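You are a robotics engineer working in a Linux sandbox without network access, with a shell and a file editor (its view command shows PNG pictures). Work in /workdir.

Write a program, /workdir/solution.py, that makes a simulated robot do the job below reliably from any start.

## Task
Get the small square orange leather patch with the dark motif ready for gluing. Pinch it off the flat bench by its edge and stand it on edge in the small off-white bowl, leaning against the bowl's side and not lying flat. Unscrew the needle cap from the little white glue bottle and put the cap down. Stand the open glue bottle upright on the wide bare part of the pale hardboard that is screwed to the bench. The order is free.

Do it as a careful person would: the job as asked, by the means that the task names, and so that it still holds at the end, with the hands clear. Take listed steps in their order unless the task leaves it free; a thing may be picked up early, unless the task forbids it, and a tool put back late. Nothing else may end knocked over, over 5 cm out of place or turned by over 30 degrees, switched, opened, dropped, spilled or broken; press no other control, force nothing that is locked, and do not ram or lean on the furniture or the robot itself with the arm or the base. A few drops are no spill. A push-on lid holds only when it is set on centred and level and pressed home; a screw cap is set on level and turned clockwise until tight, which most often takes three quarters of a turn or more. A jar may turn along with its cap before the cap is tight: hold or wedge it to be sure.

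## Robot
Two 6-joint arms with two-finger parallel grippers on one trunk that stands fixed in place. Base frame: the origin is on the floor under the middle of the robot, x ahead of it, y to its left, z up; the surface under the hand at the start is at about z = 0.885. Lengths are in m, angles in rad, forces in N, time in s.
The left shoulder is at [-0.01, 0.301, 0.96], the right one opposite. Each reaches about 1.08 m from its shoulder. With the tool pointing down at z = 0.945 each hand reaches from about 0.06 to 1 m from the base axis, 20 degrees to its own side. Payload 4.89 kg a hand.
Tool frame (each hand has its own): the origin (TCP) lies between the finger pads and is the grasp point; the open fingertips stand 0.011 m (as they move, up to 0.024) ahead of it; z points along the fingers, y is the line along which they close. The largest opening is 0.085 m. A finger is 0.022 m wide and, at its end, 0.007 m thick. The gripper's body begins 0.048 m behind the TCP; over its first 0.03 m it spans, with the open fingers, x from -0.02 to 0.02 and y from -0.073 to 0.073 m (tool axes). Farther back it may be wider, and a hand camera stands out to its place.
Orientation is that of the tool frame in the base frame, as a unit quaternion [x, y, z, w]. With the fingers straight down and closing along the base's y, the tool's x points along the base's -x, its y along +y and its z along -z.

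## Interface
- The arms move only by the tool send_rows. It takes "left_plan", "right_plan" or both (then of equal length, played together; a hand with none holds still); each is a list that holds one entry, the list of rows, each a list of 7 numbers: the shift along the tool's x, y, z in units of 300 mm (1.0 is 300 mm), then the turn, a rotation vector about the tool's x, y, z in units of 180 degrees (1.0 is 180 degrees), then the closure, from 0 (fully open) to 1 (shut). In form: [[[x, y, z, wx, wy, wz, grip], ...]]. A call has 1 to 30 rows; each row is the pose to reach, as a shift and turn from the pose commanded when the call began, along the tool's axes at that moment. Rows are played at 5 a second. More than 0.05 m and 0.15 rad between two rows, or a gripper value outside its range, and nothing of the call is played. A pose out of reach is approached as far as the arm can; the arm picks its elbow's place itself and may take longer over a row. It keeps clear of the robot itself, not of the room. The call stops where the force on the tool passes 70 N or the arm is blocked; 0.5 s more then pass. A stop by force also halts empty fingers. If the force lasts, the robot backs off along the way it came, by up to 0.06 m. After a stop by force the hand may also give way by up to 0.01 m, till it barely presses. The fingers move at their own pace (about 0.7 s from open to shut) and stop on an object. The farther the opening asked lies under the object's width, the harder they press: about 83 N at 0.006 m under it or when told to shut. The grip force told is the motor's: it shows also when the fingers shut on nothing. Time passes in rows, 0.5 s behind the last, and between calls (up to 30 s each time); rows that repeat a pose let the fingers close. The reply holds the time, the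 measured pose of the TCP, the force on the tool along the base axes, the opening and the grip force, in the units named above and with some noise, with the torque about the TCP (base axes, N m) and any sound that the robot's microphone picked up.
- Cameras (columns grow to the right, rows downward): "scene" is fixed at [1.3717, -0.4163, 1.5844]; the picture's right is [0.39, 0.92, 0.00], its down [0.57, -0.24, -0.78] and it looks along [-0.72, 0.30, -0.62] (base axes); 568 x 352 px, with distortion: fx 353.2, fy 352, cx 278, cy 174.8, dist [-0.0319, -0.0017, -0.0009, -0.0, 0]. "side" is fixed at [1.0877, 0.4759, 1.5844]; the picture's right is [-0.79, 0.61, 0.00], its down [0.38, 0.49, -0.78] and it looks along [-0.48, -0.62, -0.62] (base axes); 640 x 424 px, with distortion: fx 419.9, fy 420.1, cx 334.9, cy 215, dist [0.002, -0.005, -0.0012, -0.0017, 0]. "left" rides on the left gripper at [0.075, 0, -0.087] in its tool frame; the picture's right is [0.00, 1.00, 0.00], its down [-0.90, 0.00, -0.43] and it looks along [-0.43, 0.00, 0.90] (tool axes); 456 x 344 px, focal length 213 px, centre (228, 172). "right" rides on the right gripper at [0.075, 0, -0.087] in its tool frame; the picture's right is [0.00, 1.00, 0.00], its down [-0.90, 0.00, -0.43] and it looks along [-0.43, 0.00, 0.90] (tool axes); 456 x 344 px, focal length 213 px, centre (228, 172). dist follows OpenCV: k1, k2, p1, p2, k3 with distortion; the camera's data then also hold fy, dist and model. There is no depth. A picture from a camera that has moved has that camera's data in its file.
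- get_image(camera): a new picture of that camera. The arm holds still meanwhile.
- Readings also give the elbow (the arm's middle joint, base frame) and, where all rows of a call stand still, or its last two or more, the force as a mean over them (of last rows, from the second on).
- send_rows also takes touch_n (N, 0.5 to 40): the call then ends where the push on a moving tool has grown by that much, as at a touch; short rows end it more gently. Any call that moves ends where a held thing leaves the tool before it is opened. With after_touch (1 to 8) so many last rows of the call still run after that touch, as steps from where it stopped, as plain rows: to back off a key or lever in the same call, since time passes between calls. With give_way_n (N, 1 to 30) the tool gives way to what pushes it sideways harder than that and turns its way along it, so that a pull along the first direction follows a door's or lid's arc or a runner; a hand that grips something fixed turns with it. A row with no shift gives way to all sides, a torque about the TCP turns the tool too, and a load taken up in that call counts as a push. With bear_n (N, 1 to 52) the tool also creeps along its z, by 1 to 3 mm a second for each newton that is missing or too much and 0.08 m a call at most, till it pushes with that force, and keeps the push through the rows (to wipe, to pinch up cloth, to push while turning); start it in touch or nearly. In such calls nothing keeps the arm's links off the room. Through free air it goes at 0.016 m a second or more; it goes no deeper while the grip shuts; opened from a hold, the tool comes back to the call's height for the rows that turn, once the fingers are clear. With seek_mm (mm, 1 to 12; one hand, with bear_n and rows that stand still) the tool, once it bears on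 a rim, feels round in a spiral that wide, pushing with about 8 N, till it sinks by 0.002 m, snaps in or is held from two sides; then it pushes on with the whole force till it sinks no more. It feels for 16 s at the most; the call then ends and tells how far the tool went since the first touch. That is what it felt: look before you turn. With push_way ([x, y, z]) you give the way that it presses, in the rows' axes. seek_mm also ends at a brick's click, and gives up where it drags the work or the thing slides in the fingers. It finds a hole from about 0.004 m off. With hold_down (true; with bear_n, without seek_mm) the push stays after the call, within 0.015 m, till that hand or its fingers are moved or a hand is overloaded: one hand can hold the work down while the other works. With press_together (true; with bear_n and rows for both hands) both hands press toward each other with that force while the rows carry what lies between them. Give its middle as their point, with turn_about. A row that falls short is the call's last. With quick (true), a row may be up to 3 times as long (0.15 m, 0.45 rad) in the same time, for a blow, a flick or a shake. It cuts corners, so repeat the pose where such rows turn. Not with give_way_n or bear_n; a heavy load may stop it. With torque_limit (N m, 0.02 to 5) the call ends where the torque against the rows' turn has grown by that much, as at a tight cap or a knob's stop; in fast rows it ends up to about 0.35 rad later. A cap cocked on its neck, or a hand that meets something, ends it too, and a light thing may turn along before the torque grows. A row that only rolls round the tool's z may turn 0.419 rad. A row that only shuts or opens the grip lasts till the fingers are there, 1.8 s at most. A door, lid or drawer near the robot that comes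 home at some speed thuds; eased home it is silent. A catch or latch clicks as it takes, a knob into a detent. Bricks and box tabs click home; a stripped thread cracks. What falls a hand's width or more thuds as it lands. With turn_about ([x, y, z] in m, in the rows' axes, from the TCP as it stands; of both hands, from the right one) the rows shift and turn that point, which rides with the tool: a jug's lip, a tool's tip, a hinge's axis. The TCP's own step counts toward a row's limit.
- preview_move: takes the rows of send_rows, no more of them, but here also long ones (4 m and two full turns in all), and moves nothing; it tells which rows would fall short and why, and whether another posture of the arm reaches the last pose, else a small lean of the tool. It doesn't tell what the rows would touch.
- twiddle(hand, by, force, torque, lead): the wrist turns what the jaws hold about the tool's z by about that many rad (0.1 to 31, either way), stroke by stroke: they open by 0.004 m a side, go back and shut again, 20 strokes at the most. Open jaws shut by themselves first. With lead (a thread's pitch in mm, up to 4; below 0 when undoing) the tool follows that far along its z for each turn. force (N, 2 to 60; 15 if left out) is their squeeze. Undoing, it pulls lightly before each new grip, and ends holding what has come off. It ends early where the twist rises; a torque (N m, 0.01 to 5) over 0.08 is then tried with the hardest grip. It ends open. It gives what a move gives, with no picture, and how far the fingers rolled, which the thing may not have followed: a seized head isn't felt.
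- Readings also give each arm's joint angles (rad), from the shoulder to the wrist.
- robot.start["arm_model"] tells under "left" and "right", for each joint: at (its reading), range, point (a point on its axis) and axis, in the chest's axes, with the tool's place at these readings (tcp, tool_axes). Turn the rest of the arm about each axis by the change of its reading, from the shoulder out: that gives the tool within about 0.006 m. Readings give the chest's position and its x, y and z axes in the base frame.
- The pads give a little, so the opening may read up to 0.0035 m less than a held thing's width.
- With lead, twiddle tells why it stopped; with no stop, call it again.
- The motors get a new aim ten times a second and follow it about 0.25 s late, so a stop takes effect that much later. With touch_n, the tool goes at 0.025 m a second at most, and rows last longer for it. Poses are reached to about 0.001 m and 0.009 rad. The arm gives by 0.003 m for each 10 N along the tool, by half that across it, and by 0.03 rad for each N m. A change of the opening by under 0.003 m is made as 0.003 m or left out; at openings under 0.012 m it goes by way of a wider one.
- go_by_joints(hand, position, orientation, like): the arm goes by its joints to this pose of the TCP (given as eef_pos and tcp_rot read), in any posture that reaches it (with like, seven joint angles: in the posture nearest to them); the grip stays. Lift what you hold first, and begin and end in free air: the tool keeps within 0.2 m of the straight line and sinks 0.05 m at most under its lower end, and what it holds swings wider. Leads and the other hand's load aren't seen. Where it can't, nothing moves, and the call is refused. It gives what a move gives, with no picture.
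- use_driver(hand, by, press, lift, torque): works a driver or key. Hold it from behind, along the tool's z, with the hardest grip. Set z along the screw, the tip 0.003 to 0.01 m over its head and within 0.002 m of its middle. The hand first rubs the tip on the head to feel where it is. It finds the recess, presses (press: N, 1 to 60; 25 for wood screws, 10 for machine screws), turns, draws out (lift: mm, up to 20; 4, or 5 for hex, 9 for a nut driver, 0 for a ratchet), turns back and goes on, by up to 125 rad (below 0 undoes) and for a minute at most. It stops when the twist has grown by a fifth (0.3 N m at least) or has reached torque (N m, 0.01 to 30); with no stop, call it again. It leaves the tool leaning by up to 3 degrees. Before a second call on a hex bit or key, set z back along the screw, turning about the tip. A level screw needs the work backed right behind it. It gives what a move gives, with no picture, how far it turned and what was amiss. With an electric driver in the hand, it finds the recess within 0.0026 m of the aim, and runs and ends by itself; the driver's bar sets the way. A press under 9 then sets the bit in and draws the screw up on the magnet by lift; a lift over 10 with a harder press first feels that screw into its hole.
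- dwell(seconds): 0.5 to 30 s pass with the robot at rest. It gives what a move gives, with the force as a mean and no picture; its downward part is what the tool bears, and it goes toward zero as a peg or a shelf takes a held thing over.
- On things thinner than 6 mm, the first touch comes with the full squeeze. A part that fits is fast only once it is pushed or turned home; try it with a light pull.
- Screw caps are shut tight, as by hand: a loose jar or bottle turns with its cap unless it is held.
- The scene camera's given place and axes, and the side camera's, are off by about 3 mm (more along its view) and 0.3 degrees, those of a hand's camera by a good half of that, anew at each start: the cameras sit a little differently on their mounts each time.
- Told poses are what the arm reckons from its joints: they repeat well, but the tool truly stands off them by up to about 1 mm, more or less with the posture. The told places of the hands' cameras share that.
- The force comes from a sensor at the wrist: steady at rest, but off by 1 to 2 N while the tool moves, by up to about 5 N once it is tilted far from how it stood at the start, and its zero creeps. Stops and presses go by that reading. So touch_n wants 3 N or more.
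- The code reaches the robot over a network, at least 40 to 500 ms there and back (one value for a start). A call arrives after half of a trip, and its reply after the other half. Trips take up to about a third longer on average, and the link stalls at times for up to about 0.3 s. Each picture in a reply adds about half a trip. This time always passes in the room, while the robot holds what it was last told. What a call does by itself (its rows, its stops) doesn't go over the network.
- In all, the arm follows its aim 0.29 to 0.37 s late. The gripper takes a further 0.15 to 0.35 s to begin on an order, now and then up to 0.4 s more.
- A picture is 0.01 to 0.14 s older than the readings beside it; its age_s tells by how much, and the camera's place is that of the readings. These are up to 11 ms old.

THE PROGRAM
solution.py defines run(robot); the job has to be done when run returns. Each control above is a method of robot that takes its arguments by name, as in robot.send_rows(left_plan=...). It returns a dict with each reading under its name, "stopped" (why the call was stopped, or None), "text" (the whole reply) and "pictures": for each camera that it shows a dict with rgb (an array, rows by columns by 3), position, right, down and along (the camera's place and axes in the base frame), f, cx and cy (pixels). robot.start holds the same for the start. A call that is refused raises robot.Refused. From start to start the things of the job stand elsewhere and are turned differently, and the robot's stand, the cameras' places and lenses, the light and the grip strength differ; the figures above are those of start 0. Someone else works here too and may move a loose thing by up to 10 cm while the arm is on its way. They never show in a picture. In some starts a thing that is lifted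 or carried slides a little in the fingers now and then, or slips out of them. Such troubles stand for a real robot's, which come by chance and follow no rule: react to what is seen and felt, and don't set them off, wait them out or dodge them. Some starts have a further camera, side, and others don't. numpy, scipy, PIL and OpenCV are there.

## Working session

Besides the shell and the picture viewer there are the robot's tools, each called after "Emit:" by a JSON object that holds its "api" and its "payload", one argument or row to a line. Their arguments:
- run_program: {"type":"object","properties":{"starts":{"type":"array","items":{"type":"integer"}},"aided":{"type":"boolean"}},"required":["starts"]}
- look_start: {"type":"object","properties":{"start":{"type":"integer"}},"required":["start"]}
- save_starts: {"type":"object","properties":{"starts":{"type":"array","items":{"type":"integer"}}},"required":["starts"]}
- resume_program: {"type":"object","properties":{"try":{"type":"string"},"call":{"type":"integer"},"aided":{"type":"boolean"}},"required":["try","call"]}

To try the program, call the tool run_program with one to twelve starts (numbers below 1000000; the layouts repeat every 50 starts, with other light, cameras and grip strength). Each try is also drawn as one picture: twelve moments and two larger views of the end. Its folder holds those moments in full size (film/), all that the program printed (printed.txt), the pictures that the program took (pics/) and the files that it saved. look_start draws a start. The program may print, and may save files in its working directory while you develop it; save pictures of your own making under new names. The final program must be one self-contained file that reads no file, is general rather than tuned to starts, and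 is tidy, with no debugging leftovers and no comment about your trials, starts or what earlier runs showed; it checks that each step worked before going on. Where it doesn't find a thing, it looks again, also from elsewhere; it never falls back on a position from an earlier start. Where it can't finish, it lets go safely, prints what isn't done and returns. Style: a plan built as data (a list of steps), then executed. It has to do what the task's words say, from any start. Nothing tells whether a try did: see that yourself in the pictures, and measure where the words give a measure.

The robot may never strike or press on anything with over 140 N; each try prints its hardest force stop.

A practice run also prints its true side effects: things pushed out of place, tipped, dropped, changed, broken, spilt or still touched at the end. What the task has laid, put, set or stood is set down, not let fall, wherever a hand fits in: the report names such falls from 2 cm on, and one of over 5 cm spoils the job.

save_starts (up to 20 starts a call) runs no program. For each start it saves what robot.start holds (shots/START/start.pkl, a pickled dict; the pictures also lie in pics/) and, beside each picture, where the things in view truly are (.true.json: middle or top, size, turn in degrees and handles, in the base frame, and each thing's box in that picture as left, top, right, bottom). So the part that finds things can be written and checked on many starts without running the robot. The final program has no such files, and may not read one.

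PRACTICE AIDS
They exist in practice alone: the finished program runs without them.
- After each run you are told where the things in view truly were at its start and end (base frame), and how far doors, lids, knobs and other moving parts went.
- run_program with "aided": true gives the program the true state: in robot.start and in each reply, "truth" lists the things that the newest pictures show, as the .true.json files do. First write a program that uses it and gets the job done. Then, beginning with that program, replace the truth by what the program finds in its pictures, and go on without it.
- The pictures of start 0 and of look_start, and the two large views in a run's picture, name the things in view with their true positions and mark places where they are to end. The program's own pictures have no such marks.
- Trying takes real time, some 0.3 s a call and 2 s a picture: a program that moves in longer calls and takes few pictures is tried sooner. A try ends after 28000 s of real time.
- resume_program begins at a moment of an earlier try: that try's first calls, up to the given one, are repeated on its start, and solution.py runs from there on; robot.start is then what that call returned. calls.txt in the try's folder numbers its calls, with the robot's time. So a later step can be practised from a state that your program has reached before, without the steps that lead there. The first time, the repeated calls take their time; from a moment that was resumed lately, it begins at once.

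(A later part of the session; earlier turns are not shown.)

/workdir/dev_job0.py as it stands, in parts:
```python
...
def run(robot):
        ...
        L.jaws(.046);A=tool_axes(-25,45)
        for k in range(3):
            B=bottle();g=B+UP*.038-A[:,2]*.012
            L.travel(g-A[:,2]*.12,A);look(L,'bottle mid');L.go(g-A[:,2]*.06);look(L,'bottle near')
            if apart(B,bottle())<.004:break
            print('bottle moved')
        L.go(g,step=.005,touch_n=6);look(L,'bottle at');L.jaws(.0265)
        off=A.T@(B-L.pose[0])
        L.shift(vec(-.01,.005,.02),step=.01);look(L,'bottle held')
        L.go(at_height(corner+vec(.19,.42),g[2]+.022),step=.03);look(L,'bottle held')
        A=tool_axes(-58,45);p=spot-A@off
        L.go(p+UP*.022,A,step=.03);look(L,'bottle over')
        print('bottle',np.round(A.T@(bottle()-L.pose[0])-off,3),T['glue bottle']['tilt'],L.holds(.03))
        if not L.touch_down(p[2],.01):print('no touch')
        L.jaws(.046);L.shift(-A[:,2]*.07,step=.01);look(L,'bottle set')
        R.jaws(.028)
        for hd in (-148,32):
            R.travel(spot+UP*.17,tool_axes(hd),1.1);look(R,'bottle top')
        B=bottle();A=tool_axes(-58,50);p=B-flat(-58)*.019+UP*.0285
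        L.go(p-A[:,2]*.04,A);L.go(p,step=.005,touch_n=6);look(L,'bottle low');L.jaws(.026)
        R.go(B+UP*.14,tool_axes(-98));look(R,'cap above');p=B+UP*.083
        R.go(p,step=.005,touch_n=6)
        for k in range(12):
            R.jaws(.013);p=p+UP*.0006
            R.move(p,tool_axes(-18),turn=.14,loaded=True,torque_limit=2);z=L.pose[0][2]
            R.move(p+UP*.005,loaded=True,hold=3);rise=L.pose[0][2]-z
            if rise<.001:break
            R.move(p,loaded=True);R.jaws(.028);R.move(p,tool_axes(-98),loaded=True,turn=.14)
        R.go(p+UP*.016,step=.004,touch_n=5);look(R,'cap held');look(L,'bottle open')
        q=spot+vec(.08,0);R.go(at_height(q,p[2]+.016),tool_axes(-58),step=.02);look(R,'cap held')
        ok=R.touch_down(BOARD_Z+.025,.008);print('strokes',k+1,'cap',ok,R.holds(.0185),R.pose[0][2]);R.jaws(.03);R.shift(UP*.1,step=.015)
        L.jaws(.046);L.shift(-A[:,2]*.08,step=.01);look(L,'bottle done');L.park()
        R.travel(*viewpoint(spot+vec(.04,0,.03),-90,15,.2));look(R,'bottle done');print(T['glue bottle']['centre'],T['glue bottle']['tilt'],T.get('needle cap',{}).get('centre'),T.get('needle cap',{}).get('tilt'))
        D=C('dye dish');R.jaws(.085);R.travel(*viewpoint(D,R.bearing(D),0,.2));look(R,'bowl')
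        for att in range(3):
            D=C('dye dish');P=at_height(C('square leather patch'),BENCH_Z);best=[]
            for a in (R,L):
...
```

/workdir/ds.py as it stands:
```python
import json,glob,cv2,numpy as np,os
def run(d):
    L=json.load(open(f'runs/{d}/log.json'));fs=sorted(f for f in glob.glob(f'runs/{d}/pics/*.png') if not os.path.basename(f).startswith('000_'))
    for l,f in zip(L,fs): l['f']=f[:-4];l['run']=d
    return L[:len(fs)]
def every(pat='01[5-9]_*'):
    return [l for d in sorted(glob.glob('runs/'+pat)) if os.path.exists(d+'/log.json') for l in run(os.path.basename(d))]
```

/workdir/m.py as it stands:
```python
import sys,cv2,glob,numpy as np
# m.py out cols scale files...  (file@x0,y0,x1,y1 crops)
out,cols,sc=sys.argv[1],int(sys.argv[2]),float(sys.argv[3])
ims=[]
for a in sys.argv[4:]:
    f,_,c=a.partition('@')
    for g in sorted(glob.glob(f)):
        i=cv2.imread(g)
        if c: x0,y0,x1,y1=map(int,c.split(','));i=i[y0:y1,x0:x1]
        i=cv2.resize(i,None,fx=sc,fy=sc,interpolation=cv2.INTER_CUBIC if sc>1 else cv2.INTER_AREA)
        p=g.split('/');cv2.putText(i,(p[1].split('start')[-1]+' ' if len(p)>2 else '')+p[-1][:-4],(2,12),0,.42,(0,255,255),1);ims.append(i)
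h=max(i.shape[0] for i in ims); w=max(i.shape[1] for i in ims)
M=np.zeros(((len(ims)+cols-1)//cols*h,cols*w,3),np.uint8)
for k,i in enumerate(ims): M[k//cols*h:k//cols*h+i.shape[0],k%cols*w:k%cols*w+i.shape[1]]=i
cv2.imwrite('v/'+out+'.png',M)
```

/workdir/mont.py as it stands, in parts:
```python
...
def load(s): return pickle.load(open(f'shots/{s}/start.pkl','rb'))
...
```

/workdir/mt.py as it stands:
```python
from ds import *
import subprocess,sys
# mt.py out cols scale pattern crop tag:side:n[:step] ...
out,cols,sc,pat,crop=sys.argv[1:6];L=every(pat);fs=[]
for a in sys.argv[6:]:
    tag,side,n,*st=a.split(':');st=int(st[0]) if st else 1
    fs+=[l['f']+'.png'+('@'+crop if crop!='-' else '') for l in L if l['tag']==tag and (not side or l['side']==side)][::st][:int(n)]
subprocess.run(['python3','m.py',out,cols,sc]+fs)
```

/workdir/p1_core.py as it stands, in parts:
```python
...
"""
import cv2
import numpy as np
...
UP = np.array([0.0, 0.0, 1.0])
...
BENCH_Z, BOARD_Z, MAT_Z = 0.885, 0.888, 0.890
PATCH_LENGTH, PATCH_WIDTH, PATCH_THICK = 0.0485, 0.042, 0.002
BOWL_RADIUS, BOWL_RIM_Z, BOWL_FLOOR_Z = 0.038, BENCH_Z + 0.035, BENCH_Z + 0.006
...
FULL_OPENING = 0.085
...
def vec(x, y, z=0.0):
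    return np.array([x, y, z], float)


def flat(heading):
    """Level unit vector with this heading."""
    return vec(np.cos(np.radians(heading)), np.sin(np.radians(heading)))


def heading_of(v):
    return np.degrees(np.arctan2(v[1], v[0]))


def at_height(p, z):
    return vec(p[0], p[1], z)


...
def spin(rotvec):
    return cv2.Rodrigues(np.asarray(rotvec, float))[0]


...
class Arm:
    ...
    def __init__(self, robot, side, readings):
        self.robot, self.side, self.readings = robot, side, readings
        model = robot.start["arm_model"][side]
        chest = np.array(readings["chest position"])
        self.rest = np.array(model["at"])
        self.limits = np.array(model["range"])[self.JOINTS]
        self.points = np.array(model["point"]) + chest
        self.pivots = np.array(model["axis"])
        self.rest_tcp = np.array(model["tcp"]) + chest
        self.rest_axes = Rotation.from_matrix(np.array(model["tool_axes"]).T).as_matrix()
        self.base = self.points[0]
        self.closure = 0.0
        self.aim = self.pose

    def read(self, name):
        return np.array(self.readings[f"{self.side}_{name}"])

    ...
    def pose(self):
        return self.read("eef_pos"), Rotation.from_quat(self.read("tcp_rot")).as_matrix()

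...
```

View /workdir/v/a.png

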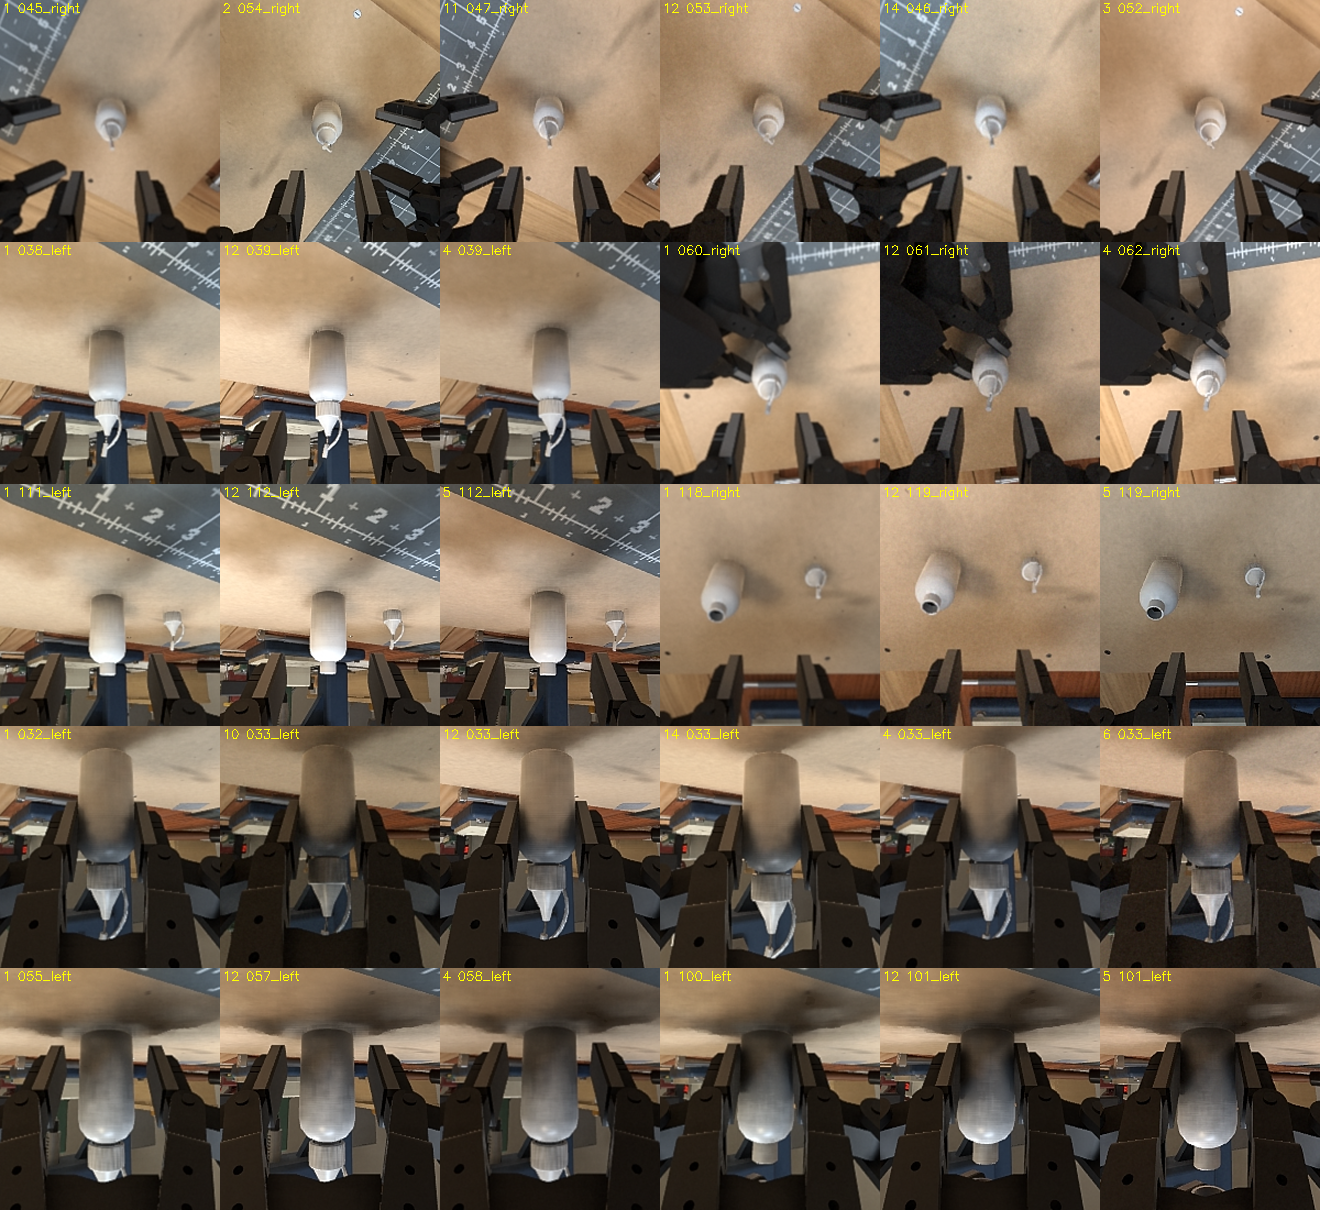

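```bash
cd /workdir
cat > p2_vision.py <<'E'
# ---------------------------------------------------------------- pictures

def fingertip(opening):
    """How far the fingertips stand ahead of the TCP."""
    return 0.0232 - 0.0122 * (opening / FULL_OPENING) ** 3


def chain(points):
    """A line through the points, as short pieces with two ends each."""
    return np.stack([points[..., :-1, :], points[..., 1:, :]], -2)


def stretch(a, b, count=10, margin=0.1):
    """The pieces of a straight edge, without its rounded ends."""
    return chain(a + np.linspace(margin, 1 - margin, count + 1)[:, None] * (b - a))


def circle(middle, radius, count=48):
    angles = np.linspace(0, 2 * np.pi, count + 1)
    return chain(middle + radius * np.c_[np.cos(angles), np.sin(angles), 0 * angles])


class View:
    """A hand camera's picture. Its colours are kept as logarithms, whose
    differences hardly change with the light, and the own fingers are blanked."""

    def __init__(self, picture, pose, opening, mount):
        self.pose, self.opening = pose, opening
        self.eye = np.array(picture["position"]) + pose[1] @ mount
        self.axes = np.array([picture["right"], picture["down"], picture["along"]])
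        self.focus, self.centre = picture["f"], np.array([picture["cx"], picture["cy"]]) - 0.5
        rgb = cv2.GaussianBlur(picture["rgb"].astype(np.float32), (0, 0), 0.7)
        self.grey = np.sqrt(rgb.mean(2) / np.percentile(rgb.mean(2), 70))
        self.colour = np.log(rgb + 8)
        self.colour[self.hand_mask(rgb.shape[:2])] = np.nan
        red, green, self.blue = np.ascontiguousarray(self.colour.transpose(2, 0, 1))
        self.warm = red - self.blue
        self.leather = red - green + 0.4 * self.warm

    def hand_mask(self, shape):
        place, axes = self.pose
        inner, tip = self.opening / 2, fingertip(self.opening)
        parts = [[(0.011, inner, inner + 0.007, tip), (0.011, inner, inner + 0.008, tip - 0.038)],
                 [(0.007, inner, inner + 0.014, tip - 0.008), (0.008, inner, inner + 0.016, tip - 0.038)],
                 [(0.014, inner + 0.003, inner + 0.020, tip - 0.036), (0.020, 0.012, 0.085, -0.062)],
                 [(0.020, 0.0, 0.040, -0.052), (0.036, 0.0, 0.040, -0.066)]]
        mask = np.zeros(shape, np.uint8)
        for part in parts:
            for side in (1, -1):
                corners = [(x, side * y, z) for half, near, far, z in part
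                           for x in (half, -half) for y in (near, far)]
                pixels = self.project(place + np.array(corners) @ axes.T)
                cv2.fillConvexPoly(mask, cv2.convexHull(np.round(pixels).astype(np.int32)), 1)
        return cv2.dilate(mask, np.ones((3, 3))) > 0

    def project(self, points):
        seen = (points - self.eye) @ self.axes.T
        return self.centre + self.focus * seen[..., :2] / np.maximum(seen[..., 2:], 1e-3)

    def trace(self, outline):
        """Middle and outward normal, in pixels, of each piece of an outline
        that runs anticlockwise as the camera sees it."""
        ends = self.project(outline)
        way = ends[..., 1, :] - ends[..., 0, :]
        return ends.mean(-2), way[..., ::-1] * (-1, 1) / (np.linalg.norm(way, axis=-1)[..., None] + 1e-9)

    @staticmethod
    def sample(image, pixels):
        """The image at these pixels; nan where nothing is seen."""
        count = pixels.size // 2
        spots = np.resize(pixels.astype(np.float32), (count // 1024 + 1, 1024, 2))
        values = cv2.remap(image, spots, None, cv2.INTER_LINEAR, borderValue=(np.nan,) * 3)
        return values.reshape(-1, *image.shape[2:])[:count].reshape(pixels.shape[:-1] + image.shape[2:])

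    def step(self, image, pixels, outward):
        """The image just inside an outline, less the image just outside it."""
        return self.sample(image, pixels - outward) - self.sample(image, pixels + outward)


# Each of these tells how clearly an edge of its kind runs through the pixels; 1 is clear.

def finger_edge(view, pixels, outward):
    return -view.step(view.grey, pixels, outward) / 0.12


def mat_edge(view, pixels, outward):
    return -view.step(view.warm, pixels, outward) / 0.15


def patch_edge(view, pixels, outward):
    return view.step(view.leather, pixels, outward) / 0.14


def rim_edge(view, pixels, outward):
    sides = view.sample(view.blue, pixels - 2 * outward) + view.sample(view.blue, pixels + 2 * outward)
    return (view.sample(view.blue, pixels) - sides / 2) / 0.08


def bottle_edge(view, pixels, outward):
    red, green, blue = np.moveaxis(view.step(view.colour, pixels, outward), -1, 0)
    return np.sqrt(green ** 2 + 6 * (red - green) ** 2 + 6 * (blue - green) ** 2) / 0.16


def merit(views, outlines, edge, gap=1.5):
    """How well each of many outlines lies on edges; unseen pieces count as none."""
    total = 0.0
    for view in views:
        pixels, outward = view.trace(outlines(view))
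        total += np.nan_to_num(np.clip(edge(view, pixels, gap * outward), -0.5, 1)).mean(-1)
    return total / len(views)


def snap(views, outline, guess, scale, edge, reach=4.0):
    """Fit the values of outline(values, view) to the edges near it. They may stray
    from the guess by about the scale. Also tells the share of the outline found."""
    guess, values = np.array(guess, float), np.array(guess, float)
    for span in (reach, reach * 0.7, 2.0, 1.5):
        offsets, marks = np.arange(-span, span + 0.01, 0.2), []
        for view in views:
            pixels, outward = view.trace(outline(values, view))
            clarity = edge(view, pixels[:, None] + offsets[:, None] * outward[:, None], outward[:, None])
            seen = np.isfinite(clarity[:, np.abs(offsets) < 1]).all(1)
            clarity = np.nan_to_num(clarity) * (1 - 0.3 * (offsets / span) ** 2)
            weight = np.clip(clarity.max(1), 0, 1) * seen
            marks.append((pixels + offsets[clarity.argmax(1), None] * outward, outward, weight, seen))
        weight, seen = (np.concatenate([mark[k] for mark in marks]) for k in (2, 3))

        def misses(trial):
            return np.concatenate([((view.project(outline(trial, view)).mean(-2) - mark[0]) * mark[1]).sum(1)
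                                   for view, mark in zip(views, marks)])

        values = guess + scale * optimize.least_squares(
            lambda x: np.r_[weight * misses(guess + scale * x), 0.3 * x], (values - guess) / scale,
            loss="cauchy", f_scale=0.25 * span, max_nfev=12).x
    found = (np.abs(misses(values)) < 1.0) & (weight > 0.5)
    return values, found.sum() / max(seen.sum(), 0.6 * len(seen))


def grid(middle, half_x, half_y, pitch):
    xs, ys = (np.arange(-half, half + pitch / 2, pitch) for half in (half_x, half_y))
    return middle + np.stack(np.meshgrid(xs, ys, [0.0], indexing="ij"), -1)[:, :, 0]


def peaks(score, count, size=9):
    """Indices of the highest local maxima of a map."""
    tops = np.argwhere(score == ndimage.maximum_filter(score, size))
    return [tuple(top) for top in tops[np.argsort(-score[tuple(tops.T)])[:count]]]


def measure_mount(view):
    """How far the camera sits from its told place, by where it sees the fingers."""
    place, axes = view.pose
    inner, tip = view.opening / 2, fingertip(view.opening)

    def outline(values, _):
        pieces = []
        for side in (1, -1):
            near, far = side * (inner - values[3]), side * (inner + 0.007 + values[3])
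            half, end = 0.011 + values[3], tip + values[3]
            corners = np.array([(half, far, end - 0.006), (half, far, end), (half, near, end),
                                (-half, near, end), (-half, near, end - 0.03)])[::side]
            pieces += [stretch(a, b, 6, 0.2) for a, b in zip(corners, corners[1:])]
        return place + (np.concatenate(pieces) - values[:3]) @ axes.T

    trials = grid(vec(0, 0), 0.006, 0.006, 0.001).reshape(-1, 3)
    score = merit([view], lambda v: outline(np.zeros(4), v) - (trials @ axes.T)[:, None, None], finger_edge)
    values, share = snap([view], outline, [*trials[score.argmax()], 0], np.r_[[0.003] * 3, 0.0003], finger_edge)
    return values[:3], share, values[3]
E
cat > ev.py <<'E'
import json,glob,cv2,numpy as np,sys,time
from ds import every
exec(open('p1_core.py').read());exec(open('p2_vision.py').read())
def pic(f):
    c=json.load(open(f+'.json'));c['rgb']=cv2.imread(f+'.png')[:,:,::-1].copy();return c
def view(l,mount=np.zeros(3)):
    v=View(pic(l['f']),(np.array(l['p']),np.array(l['R'])),l['w'],mount);v.f=l['f'];return v
def draw(v,outs,size=120,half=None,gamma=.7):
    i=cv2.imread(v.f+'.png');i=(255*(i/255.)**gamma).astype(np.uint8);px=np.concatenate([v.project(o).reshape(-1,2) for o in outs]);c=(px.min(0)+px.max(0))/2
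    r=half or (px.max(0)-px.min(0)).max()*.62;s=size/2/r;M=np.array([[s,0,size/2-s*c[0]],[0,s,size/2-s*c[1]]])
    i=cv2.warpAffine(i,M,(size,size),flags=cv2.INTER_CUBIC)
    for o,col in zip(outs,((0,255,0),(255,0,255),(0,255,255))):
        for p in v.project(o).mean(-2):q=M@[*p,1];cv2.circle(i,(int(q[0]*16),int(q[1]*16)),12,col,-1,cv2.LINE_AA,4)
    return i
def sheet(ims,n,out='v/a.png'):
    h,w=ims[0].shape[:2];M=np.zeros(((len(ims)+n-1)//n*h,n*w,3),np.uint8)
    for k,i in enumerate(ims):M[k//n*h:k//n*h+h,k%n*w:k%n*w+w]=i
    cv2.imwrite(out,M)
np.set_printoptions(precision=1,suppress=True,linewidth=170)
E
cat > t.py <<'E'
from ev import *
L=every('01[56]*');ims=[];last=None
for l in L:
    if l['tag'] in('patch top','bowl','patch near') and l['side']=='right' and l['run'] in ('015_start1','016_start3','016_start5','016_start7','016_start10'):
        m,s,b=measure_mount(view(l));print(l['run'],l['tag'],round(l['w'],4),m*1e3,round(s,2),round(b*1e3,2))
        if l['tag']!=last and len(ims)<6:
            v=view(l,m);i=cv2.imread(l['f']+'.png');i=(255*(i/255.)**.6).astype(np.uint8);k=np.isnan(v.warm);i[k]=i[k]*.7+[0,70,0];ims.append(i[150:])
        last=l['tag']
sheet(ims,3)
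E
python3 t.py
```

```text
015_start1 bowl 0.0848 [ 3.  -0.8  2.1] 0.75 -0.31
015_start1 patch top 0.0499 [ 3.  -1.1  0.7] 1.0 -0.33
015_start1 patch near 0.0499 [ 3.  -1.   1.2] 0.73 0.03
016_start10 bowl 0.0848 [-0.5 -1.3  3.7] 0.75 -0.25
016_start10 patch top 0.05 [-0.1 -1.9  2.5] 0.98 -0.26
016_start10 patch near 0.05 [-0.3 -2.2  0.4] 0.79 -0.22
016_start10 patch top 0.05 [-0.2 -2.1  2.6] 0.98 -0.26
016_start10 patch near 0.05 [ 0.1 -1.9 -0. ] 0.77 -0.25
016_start10 patch top 0.05 [ 0.1 -2.   2.5] 0.98 -0.26
016_start10 patch near 0.05 [ 0.1 -1.9  1.1] 0.77 -0.19
016_start3 bowl 0.085 [1.4 0.9 2.6] 0.75 -0.25
016_start3 patch top 0.0499 [ 2.2 -0.5  0.5] 0.71 -0.32
016_start3 patch near 0.0499 [ 1.2 -0.9  2.8] 0.9 -0.16
016_start3 patch top 0.0499 [1.9 0.5 2.9] 0.9 -0.31
016_start3 patch near 0.0499 [2.7 0.6 1.6] 0.77 0.04
016_start3 patch top 0.0495 [ 1.6 -0.8  2.6] 1.0 -0.19
016_start3 patch near 0.0495 [ 1.8 -0.5  2.4] 0.69 -0.16
016_start5 bowl 0.0848 [ 2.1 -2.1  1. ] 0.77 -0.13
016_start5 patch top 0.05 [ 2.8 -1.8  0.2] 0.94 -0.13
016_start5 patch near 0.05 [ 2.7 -1.6 -0.2] 0.98 0.01
016_start7 bowl 0.0851 [-0.8 -1.5  1.7] 0.75 -0.27
016_start7 patch top 0.0504 [ 0.5 -1.6  0.1] 1.0 -0.25
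016_start7 patch near 0.0504 [ 0.5 -1.9 -0.1] 1.0 -0.12
```

View /workdir/v/a.png

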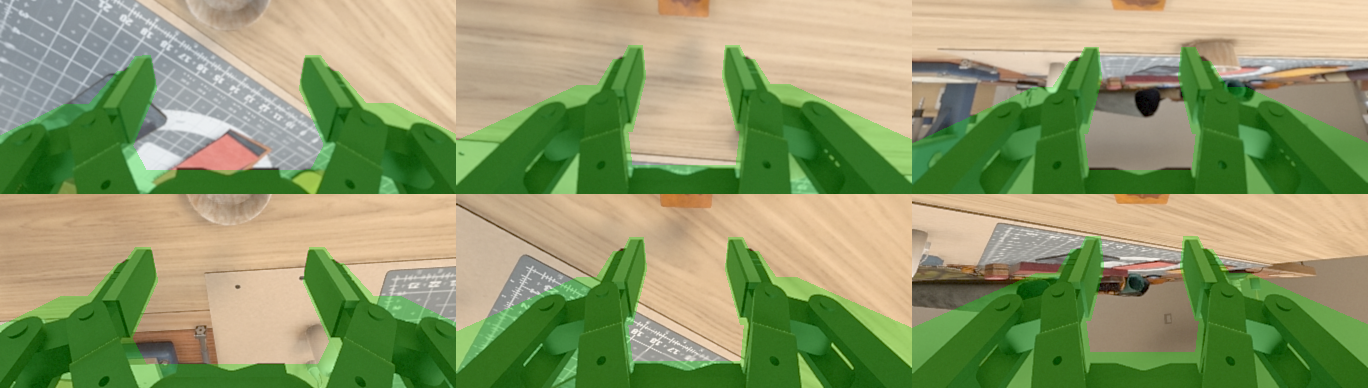

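```bash
cd /workdir && sed -i 's/inner + 0.014, tip - 0.008), (0.008, inner, inner + 0.016/inner + 0.016, tip - 0.007), (0.008, inner, inner + 0.018/' p2_vision.py && sed -i 's/^PATCH_LENGTH, PATCH_WIDTH, PATCH_THICK = .*/PATCH_LENGTH, PATCH_WIDTH = 0.0485, 0.0415/; s/^BOWL_RADIUS, BOWL_RIM_Z, BOWL_FLOOR_Z = .*/BOWL_RADIUS, BOWL_RIM_Z, BOWL_FLOOR_Z = 0.038, BENCH_Z + 0.035, BENCH_Z + 0.005/; s/^import cv2/from collections import namedtuple\n\nimport cv2/' p1_core.py && cat >> p2_vision.py <<'E'


# ---------------------------------------------------------------- finding things

# The columns of axes run along the patch, across it and out of its upper face.
# Its front and back edge are not quite square to its sides: skews are their slopes.
Patch = namedtuple("Patch", "middle axes skews")


def patch_axes(heading, slope=0.0):
    """Axes of a patch whose front points to the heading and dips by the slope."""
    return spin(UP * np.radians(heading)) @ spin([0.0, np.radians(slope), 0.0])


def patch_outline(middle, axes, skews=(0.0, 0.0), length=PATCH_LENGTH, width=PATCH_WIDTH):
    front, back = np.multiply(skews, width)
    corners = np.array([(length - front, -width), (length + front, width),
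                        (back - length, width), (-back - length, -width)]) / 2 @ axes[:, :2].T
    return middle + np.concatenate([stretch(corners[k - 1], corners[k]) for k in range(4)])


def find_flat_patch(view, around, half_x, half_y, z=BENCH_Z):
    """The patch, lying either face up at height z within a rectangle, or None."""
    places = grid(at_height(around, z + 0.0015), half_x + 0.04, half_y + 0.04, 0.004)
    tint = view.sample(view.leather, view.project(places))
    seen = np.isfinite(tint)
    near, far = (ndimage.uniform_filter(np.nan_to_num(tint), size)
                 / (ndimage.uniform_filter(seen * 1.0, size) + 1e-6) for size in (9, 19))
    score = np.where(seen, near - far, -1)[10:-10, 10:-10]
    headings, nudges = np.arange(0, 180, 6.0), grid(vec(0, 0), 0.006, 0.006, 0.002).reshape(-1, 3)
    shapes = np.array([patch_outline(vec(0, 0), patch_axes(heading)) for heading in headings])
    for peak in peaks(score, 4):
        if score[peak] < 0.05:
            break
        middles = places[10:-10, 10:-10][peak] + nudges
        fits = merit([view], lambda _: middles[:, None, None, None] + shapes, patch_edge, 2.0)
        nudge, turn = np.unravel_index(fits.argmax(), fits.shape)
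        (x, y, heading, *skews, length, width), share = snap(
            [view], lambda v, _: patch_outline(vec(v[0], v[1], z + 0.0015), patch_axes(v[2]), v[3:5], *v[5:]),
            [*middles[nudge, :2], headings[turn], 0, 0, PATCH_LENGTH, PATCH_WIDTH],
            np.array([0.005, 0.005, 10, 0.06, 0.06, 0.005, 0.005]), patch_edge, 5.0)
        if width > length:
            heading, skews, length, width = heading + 90, (0, 0), width, length
        if share > 0.7 and abs(length - PATCH_LENGTH) < 0.005 and abs(width - PATCH_WIDTH) < 0.004:
            return Patch(vec(x, y, z + 0.001), patch_axes(heading), tuple(skews)), share, length, width
    return None


def find_bowl(view, around, half_x, half_y):
    """The middle of the bowl's rim, or None: a bright ring with grey inside it."""
    pitch = 0.5 * np.linalg.norm(at_height(around, BOWL_RIM_Z) - view.eye) / 100
    ring = circle(vec(0, 0), RIM_RADIUS)
    places = grid(at_height(around, BOWL_RIM_Z), half_x, half_y, pitch)

    def score_of(middles):
        pixels, outward = view.trace(middles[:, None, None] + ring)
        bright = np.clip(rim_edge(view, pixels, outward), -0.5, 1)
        greyer = np.clip(-view.step(view.warm, pixels, 4 * outward) / 0.12, -0.5, 1)
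        return np.nan_to_num(bright + greyer).mean(-1)

    score = np.array([score_of(row) for row in places])
    for peak in peaks(score, 2):
        if score[peak] < 0.5:
            break
        (x, y, radius), share = snap([view], lambda v, _: circle(vec(v[0], v[1], BOWL_RIM_Z), v[2]),
                                     [*places[peak][:2], RIM_RADIUS], np.array([0.005, 0.005, 0.001]), rim_edge, 3.0)
        if share > 0.5 and abs(radius - RIM_RADIUS) < 0.002:
            return vec(x, y, BOWL_RIM_Z), share, radius, score[peak], score[peaks(score, 3, 21)[1]]
    return None


RIM_RADIUS = 0.0365
E
cat > t.py <<'E'
from ev import *
L=every('01[56]*');ims=[];mount={}
for l in L:
    if l['tag'] in('patch top',):
        m,s,b=measure_mount(view(l));k=l['run'],l['side']
        if s>mount.get(k,(0,0))[1]:mount[k]=m,s
import pickle;pickle.dump(mount,open('v/mount.pkl','wb'))
t0=time.time()
for l in L:
    if l['tag'] in('patch top',) or l['tag']=='survey' and l['side']=='right':
        m=mount.get((l['run'],l['side']),(np.zeros(3),))[0];T=l['truth'].get('square leather patch')
        if not T:continue
        P=np.array(T['centre']);v=view(l);r=find_flat_patch(v,vec(.38,-.2),.2,.45) if l['tag']=='survey' else find_flat_patch(v,P,.05,.05)
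        if r is None:print(l['run'],l['tag'],'none');continue
        p=r[0];e=v.pose[1].T@(P-p.middle)
        print(l['run'][4:],l['tag'],l['side'][0],'err tool',e[:2]*1e3,'mount',m*1e3,'hd %.1f'%((heading_of(p.axes[:,0])-T['yaw']-42.4+90)%180-90),'%.2f'%r[1],np.array(r[2:])*1e3,np.degrees(p.skews))
print(time.time()-t0)
E
python3 t.py
```

```text
start1 survey r err tool [ 3.9 -0.8] mount [ 3.  -1.1  0.7] hd 0.6 1.00 [46.8 39.1] [3.  2.3]
start1 patch top r err tool [ 2.5 -0.4] mount [ 3.  -1.1  0.7] hd -0.6 1.00 [47.5 40.7] [2.6 1.3]
start2 survey r err tool [1.5 0.3] mount [2.7 0.5 1. ] hd 0.4 1.00 [47.6 41.9] [4.  1.7]
start2 patch top l err tool [ 0.4 -0.1] mount [1.9 0.1 0.2] hd -0.2 1.00 [47.4 40.8] [4.1 2. ]
start2 patch top r err tool [ 2.  -0.2] mount [2.7 0.5 1. ] hd -0.5 1.00 [48.3 41.5] [3.3 2. ]
start10 survey r err tool [-0.3 -2.3] mount [-0.1 -1.9  2.5] hd -0.5 1.00 [48.2 41. ] [2.1 4. ]
start10 patch top r err tool [-0.4 -1.9] mount [-0.1 -1.9  2.5] hd 0.2 1.00 [48.4 41.6] [2.1 4.2]
start10 patch top r err tool [-0.3 -2.1] mount [-0.1 -1.9  2.5] hd 0.2 1.00 [48.5 41.6] [2.2 4.2]
start10 patch top r err tool [-0.2 -2.1] mount [-0.1 -1.9  2.5] hd 0.2 1.00 [48.5 41.5] [1.7 3.6]
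start11 survey r err tool [0.9 4.4] mount [ 1.8  1.5 -1. ] hd 0.3 1.00 [47.2 40.4] [2.9 2.2]
start11 patch top r err tool [0.  2.8] mount [ 1.8  1.5 -1. ] hd -0.1 1.00 [47.6 41. ] [2.9 2.1]
start11 patch top r err tool [-0.3  2.8] mount [ 1.8  1.5 -1. ] hd 0.2 1.00 [47.7 40.9] [4.1 2.5]
start12 survey r err tool [-1.4  0.2] mount [-0.9  0.7  1.2] hd -0.0 1.00 [49.1 40.9] [-0.2  2.1]
start12 patch top r err tool [-0.8  1. ] mount [-0.9  0.7  1.2] hd 0.1 1.00 [49.6 42.4] [1.8 4. ]
start13 survey r err tool [ 1.9 -0.6] mount [0. 0. 0.] hd 0.4 1.00 [47.4 40.6] [1.  3.2]
start14 survey r err tool [-0.4  4.3] mount [-0.5  2.   0.8] hd -0.8 1.00 [45.6 40.4] [1.9 3. ]
start14 patch top r err tool [-1.6  1.8] mount [-0.5  2.   0.8] hd -0.4 1.00 [47.5 41. ] [2.2 4.1]
start3 survey r err tool [0.2 2.3] mount [ 1.6 -0.8  2.6] hd -0.4 1.00 [47.4 40.7] [1.  2.6]
start3 patch top r err tool [ 0.7 -1.1] mount [ 1.6 -0.8  2.6] hd -0.1 0.97 [48.2 41.4] [2.4 3.3]
start3 patch top r err tool [2. 1.] mount [ 1.6 -0.8  2.6] hd -0.2 1.00 [48.3 41.5] [1.4 3.9]
start3 patch top r err tool [ 1.  -0.2] mount [ 1.6 -0.8  2.6] hd 0.5 1.00 [48.3 41.4] [0.9 4.2]
start4 survey r err tool [1.7 7.4] mount [ 2.6  2.9 -0.1] hd -1.1 0.88 [45.9 40.4] [ 2.5 -0.2]
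start4 patch top l err tool [-0.8  0.9] mount [0.1 0.5 1.5] hd 0.5 1.00 [48.  41.1] [2.3 4.3]
start4 patch top r err tool [0.3 2.4] mount [ 2.6  2.9 -0.1] hd -0.3 1.00 [47.5 40.9] [2.  2.8]
start4 patch top r err tool [0.1 2.4] mount [ 2.6  2.9 -0.1] hd -0.1 1.00 [47.6 40.9] [1.9 3.9]
start5 survey r err tool [0.6 1.6] mount [ 2.8 -1.8  0.2] hd -0.2 1.00 [47.6 40.3] [3.3 1.4]
start5 patch top r err tool [ 0.4 -1.4] mount [ 2.8 -1.8  0.2] hd 0.2 1.00 [47.9 41.3] [3.9 2.3]
start6 survey r err tool [2.6 2.4] mount [0. 0. 0.] hd -1.3 1.00 [46.1 38.8] [1.3 1.5]
start6 patch top l err tool [-0.4 -0.4] mount [-0.1 -0.5  1.8] hd 0.3 1.00 [48.5 41.5] [1.  4.2]
start7 survey r err tool [0.5 1. ] mount [ 0.5 -1.6  0.1] hd -0.6 1.00 [46.4 40.6] [2.3 1.1]
start7 patch top r err tool [-0.1 -0.9] mount [ 0.5 -1.6  0.1] hd -0.1 1.00 [47.9 41.1] [3.  1.9]
start8 survey r err tool [0.4 4.6] mount [ 1.6  0.9 -0.6] hd 0.2 1.00 [47.5 40.6] [0.1 3.3]
start8 patch top r err tool [0.5 0.3] mount [ 1.6  0.9 -0.6] hd 0.5 1.00 [48.  41.2] [2.4 4. ]
start9 survey r err tool [2.6 1.6] mount [ 2.1 -1.4 -1. ] hd -0.4 1.00 [46.1 40.1] [1.8 2.5]
start9 patch top r err tool [ 1.4 -0.9] mount [ 2.1 -1.4 -1. ] hd -0.1 1.00 [47.3 40.6] [2.2 3.6]
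2.029585599899292
```

```bash
cd /workdir && cat >> p2_vision.py <<'E'


def find_mat_corner(view):
    """The near right corner of the grey cutting mat, or None."""
    places = grid(vec(0.55, -0.28, MAT_Z), 0.30, 0.30, 0.004)
    warm = view.sample(view.warm, view.project(places))
    score = 0.0
    for axis in (0, 1):
        drop = np.nan_to_num(np.clip((np.roll(warm, 2, axis) - np.roll(warm, -2, axis)) / 0.2, 0, 1))
        ahead, behind = (np.roll(ndimage.uniform_filter1d(drop, 25, 1 - axis, mode="constant"), by, 1 - axis)
                         for by in (-13, 13))
        score = score + ahead - 0.5 * behind

    def outline(values, _):
        corner = vec(*values, MAT_Z)
        return np.concatenate([stretch(corner + vec(0, 0.15), corner, 20), stretch(corner, corner + vec(0.1, 0), 20)])

    best = peaks(score, 1)[0]
    (x, y), share = snap([view], outline, places[best][:2], np.array([0.01, 0.01]), mat_edge)
    return (vec(x, y, MAT_Z), share, score[best], score[peaks(score, 2, 21)[1]]) if share > 0.6 else None


# Height and radius along the bottle's body, and along its cap.
BODY = np.array([(0.002, 0.015), (0.049, 0.015), (0.053, 0.0135), (0.056, 0.0105)])
COLLAR = np.array([(0.059, 0.0093), (0.068, 0.0093)])
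CONE = np.array([(0.070, 0.0062), (0.080, 0.0020)])


def bottle_outline(foot, view, parts=(BODY, COLLAR, CONE), axis=UP):
    """Outline of a bottle (or of many, if there are many feet) as this view sees it."""
    sight = view.eye - foot
    rise = (sight @ axis)[..., None]
    near = sight - rise * axis
    range_ = np.linalg.norm(near, axis=-1, keepdims=True)
    near, across = near / range_, np.cross(axis, near / range_)

    def points(height, radius, angle):
        return (foot[..., None, :] + height[..., None] * axis + radius[..., None]
                * (np.cos(angle)[..., None] * near[..., None, :] + np.sin(angle)[..., None] * across[..., None, :]))

    pieces = [chain(points(np.full(7, 0.0005), np.full(7, 0.0145), np.linspace(-1.0, 1.0, 7)))]
    for part in parts:
        height = np.linspace(part[0, 0], part[-1, 0], int(np.ptp(part[:, 0]) / 0.003) + 2)
        radius = np.interp(height, *part.T)
        grazing = np.arccos(np.clip((radius + np.gradient(radius, height) * (rise - height)) / range_, -0.95, 0.95))
        pieces += [chain(points(height, radius, grazing)), chain(points(height, radius, -grazing))[..., ::-1, :]]
    return np.concatenate(pieces, -3)


def whiteness(view, feet):
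    """How white and colourless the top of a bottle standing at each foot would be."""
    colour = view.sample(view.colour, view.project(feet[..., None, :] + np.arange(0.04, 0.076, 0.005)[:, None] * UP))
    light = colour.mean(-1) - np.nanmedian(view.colour[::8, ::8])
    return np.nan_to_num(np.clip(0.6 + light - 3 * np.ptp(colour, axis=-1), -0.5, 1)).mean(-1)


def find_bottle(views, around, half_x, half_y, parts=(BODY, COLLAR, CONE)):
    """The foot of the upright bottle, at the height of around, or None."""
    pitch = min(np.linalg.norm(around - view.eye) for view in views) / 100
    places = grid(around, half_x, half_y, pitch)
    white = np.min([whiteness(view, places) for view in views], 0)
    score, likely = np.zeros(white.shape), white >= np.sort(white, None)[-3000:][0]
    score[likely] = (merit(views, lambda view: bottle_outline(places[likely], view, parts), bottle_edge)
                     + 0.3 * white[likely])
    best = peaks(score, 1)[0]
    (x, y), share = snap(views, lambda v, view: bottle_outline(vec(*v, around[2]), view, parts),
                         places[best][:2], np.array([0.005, 0.005]), bottle_edge, 3.0)
    return vec(x, y, around[2]), share, white[best], score[best], score[(peaks(score, 2, 15)*2)[1]]
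E
cat > t.py <<'E'
from ev import *
import pickle;mount=pickle.load(open('v/mount.pkl','rb'))
L=every('01[56]*');V=lambda l:view(l,mount.get((l['run'],l['side']),(np.zeros(3),))[0])
def stat(name,rows,n,t0):
    a=np.array(rows);np.set_printoptions(precision=2);print(name,len(rows),'/',n,'%.2fs'%((time.time()-t0)/n),'\n mean',a.mean(0),'\n min ',a.min(0),'\n max ',a.max(0))
for tag,side in(('survey','right'),('bowl',None),('bowl held',None)):
    rows=[];n=0;t0=time.time()
    for l in L:
        if l['tag']!=tag or side and l['side']!=side:continue
        D=np.array(l['truth']['dye dish']['centre']);v=V(l);n+=1
        r=find_bowl(v,vec(.38,-.2),.2,.45) if tag=='survey' else find_bowl(v,D,.05,.05)
        if r:rows.append([*(v.pose[1].T@(D-at_height(r[0],D[2])))[:2]*1e3,r[1],r[2]*1e3,*r[3:]])
    stat('bowl '+tag,rows,n,t0)
for tag in('survey','board'):
    rows=[];n=0;t0=time.time()
    for l in L:
        if l['tag']!=tag or l['side']!='right':continue
        c=np.array([k for k in L if k['run']==l['run']][3]['truth']['bare hardboard']['top'])+vec(-.1725,.1075);n+=1;r=find_mat_corner(V(l))
        if r:rows.append([*(r[0]-c)[:2]*1e3,*r[1:]])
    stat('mat '+tag,rows,n,t0)
ims=[]
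for tags in(['bottle far'],['bottle mid'],['bottle near'],['bottle set'],['bottle top'],['bottle done']):
    rows=[];n=0;t0=time.time()
    for run in sorted({l['run'] for l in L}):
        ls=[l for l in L if l['run']==run and l['tag'] in tags][:2]
        if not ls:continue
        far=tags==['bottle far'];z=MAT_Z if tags[0][7:] in('far','mid','near') else BOARD_Z
        B=at_height(ls[-1]['truth']['glue bottle']['centre'],z);vs=[V(l) for l in ls];n+=1;parts=(BODY,) if tags==['bottle done'] else (BODY,COLLAR,CONE)
        r=find_bottle(vs,B+vec(-.1,-.05),.2,.25) if far else find_bottle(vs,B+vec(.01,.003),.04,.04,parts)
        d=flat(heading_of(B-vs[0].eye));rows.append([(r[0]-B)@d*1e3,np.cross(d,r[0]-B)[2]*1e3,*r[1:]])
        if n in(2,5,9):ims.append(draw(vs[0],[bottle_outline(r[0],vs[0],parts)],230))
    stat(tags[0],rows,n,t0)
sheet(ims,6)
E
python3 t.py
```

```text
bowl survey 14 / 14 0.85s 
 mean [-0.4   0.08  0.99 36.4   1.87  0.96] 
 min  [-3.32 -1.44  0.94 36.12  1.48  0.8 ] 
 max  [ 3.03  1.44  1.   36.87  1.99  1.16]
bowl bowl 13 / 13 0.19s 
 mean [-0.92  0.25  0.98 36.74  1.72  0.44] 
 min  [-2.86 -1.26  0.92 36.54  1.49  0.36] 
 max  [ 2.53  1.55  1.   36.95  1.97  0.51]
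bowl bowl held 7 / 7 0.26s 
 mean [-0.91  0.29  0.97 36.7   1.85  0.66] 
 min  [-1.33 -0.46  0.88 36.43  1.66  0.54] 
 max  [-0.31  0.8   1.   36.98  1.97  0.77]
mat survey 14 / 14 0.02s 
 mean [0.81 1.51 1.   1.95 1.48] 
 min  [-3.09 -0.46  1.    1.73  1.23] 
 max  [3.95 3.49 1.   1.98 1.59]
mat board 14 / 14 0.03s 
 mean [0.81 0.26 1.   1.97 1.44] 
 min  [-1.62 -1.64  1.    1.91  1.18] 
 max  [4.86 1.67 1.   1.98 1.56]
bottle far 14 / 14 0.28s 
 mean [-0.71 -0.21  0.92  0.98  1.29  0.97] 
 min  [-2.42 -2.28  0.76  0.93  1.27  0.93] 
 max  [2.86 1.93 0.98 1.   1.3  1.01]
bottle mid 14 / 14 0.08s 
 mean [-0.32 -0.68  0.9   0.99  1.3   1.18] 
 min  [-5.37 -2.56  0.57  0.93  1.28  0.78] 
 max  [5.25 1.57 0.98 1.   1.3  1.3 ]
bottle near 14 / 14 0.09s 
 mean [-3.27 -0.65  0.85  1.    1.3   1.24] 
 min  [-10.79  -2.36   0.5    0.96   1.29   0.7 ] 
 max  [3.74 0.84 1.   1.   1.3  1.3 ]
bottle set 14 / 14 0.08s 
 mean [ 3.73 -0.3   0.86  0.85  1.21  0.41] 
 min  [-3.26 -2.4   0.78  0.72  1.16  0.22] 
 max  [11.82  1.98  0.97  0.9   1.24  1.08]
bottle top 14 / 14 0.14s 
 mean [-0.32 -0.26  0.76  0.63  1.07  0.36] 
 min  [-2.56 -1.72  0.62  0.27  0.96  0.25] 
 max  [2.02 1.17 0.84 0.78 1.14 0.41]
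bottle done 13 / 13 0.11s 
 mean [-0.11 -0.21  0.82  0.2   0.97  0.36] 
 min  [-2.29 -2.04  0.69 -0.08  0.89  0.32] 
 max  [2.7  1.87 0.9  0.36 1.06 0.45]
```

View /workdir/v/a.png

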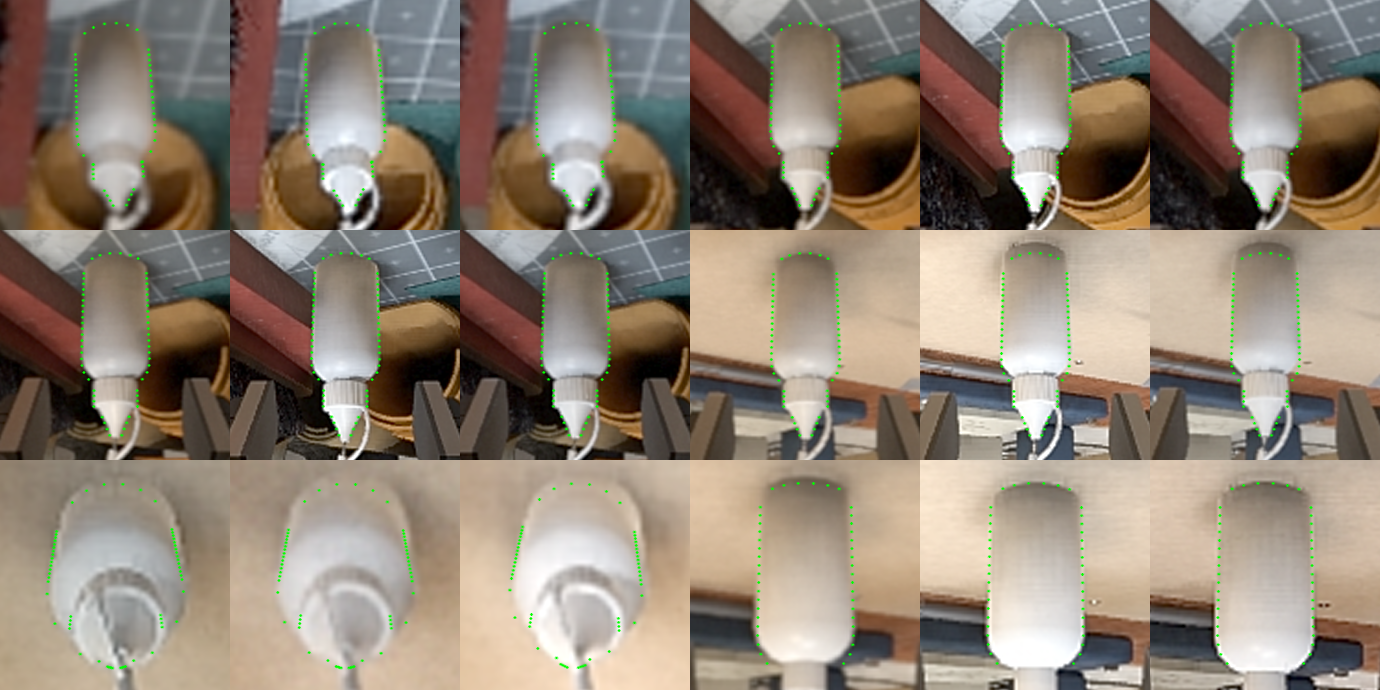

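```bash
cd /workdir && cat > t.py <<'E'
from ev import *
import pickle;mount=pickle.load(open('v/mount.pkl','rb'))
L=every('01[56]*');ims=[]
for tag in('bottle set','bottle done','bottle near','bottle low','bottle open'):
    acc=[]
    for l in L:
        if l['tag']!=tag or l['side']!='left':continue
        m,s,b=measure_mount(view(l));m=m-[1,0,0]*np.array(.001)
        k=[q for q in L if q['run']==l['run'] and q['side']=='left' and q['tag'] in('bottle held','bottle set','bottle far','survey')]
        if l['run'] not in mount:
            ms=[measure_mount(view(q)) for q in k];mount[l['run']]=max(ms,key=lambda a:a[1])[0]-[.001,0,0]
        v=view(l,mount[l['run']]);B=at_height(l['truth']['glue bottle']['centre'],MAT_Z if tag=='bottle near' else BOARD_Z)
        d=flat(heading_of(B-v.eye));U,H=np.meshgrid(np.arange(-.025,.025,.0002),np.arange(.10,-.015,-.0002))
        px=v.project(B+U[...,None]*np.cross(d,UP)+H[...,None]*UP).astype(np.float32)
        acc.append(cv2.remap(cv2.imread(l['f']+'.png'),px,None,cv2.INTER_CUBIC).astype(float))
    i=(255*(np.mean(acc,0)/255)**.7).astype(np.uint8)
    for p in v.project(bottle_outline(B,v)).mean(-2):
        k=np.unravel_index(np.linalg.norm(px-p,axis=-1).argmin(),U.shape);cv2.circle(i,(int(k[1]),int(k[0])),1,(0,255,0),-1)
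    for h in range(0,100,10):cv2.line(i,(0,500-h*5),(10,500-h*5),(0,255,255));cv2.putText(i,str(h),(12,504-h*5),0,.35,(0,255,255))
    ims.append(i)
sheet(ims,5)
E
python3 t.py
```

```text
(no output)
```

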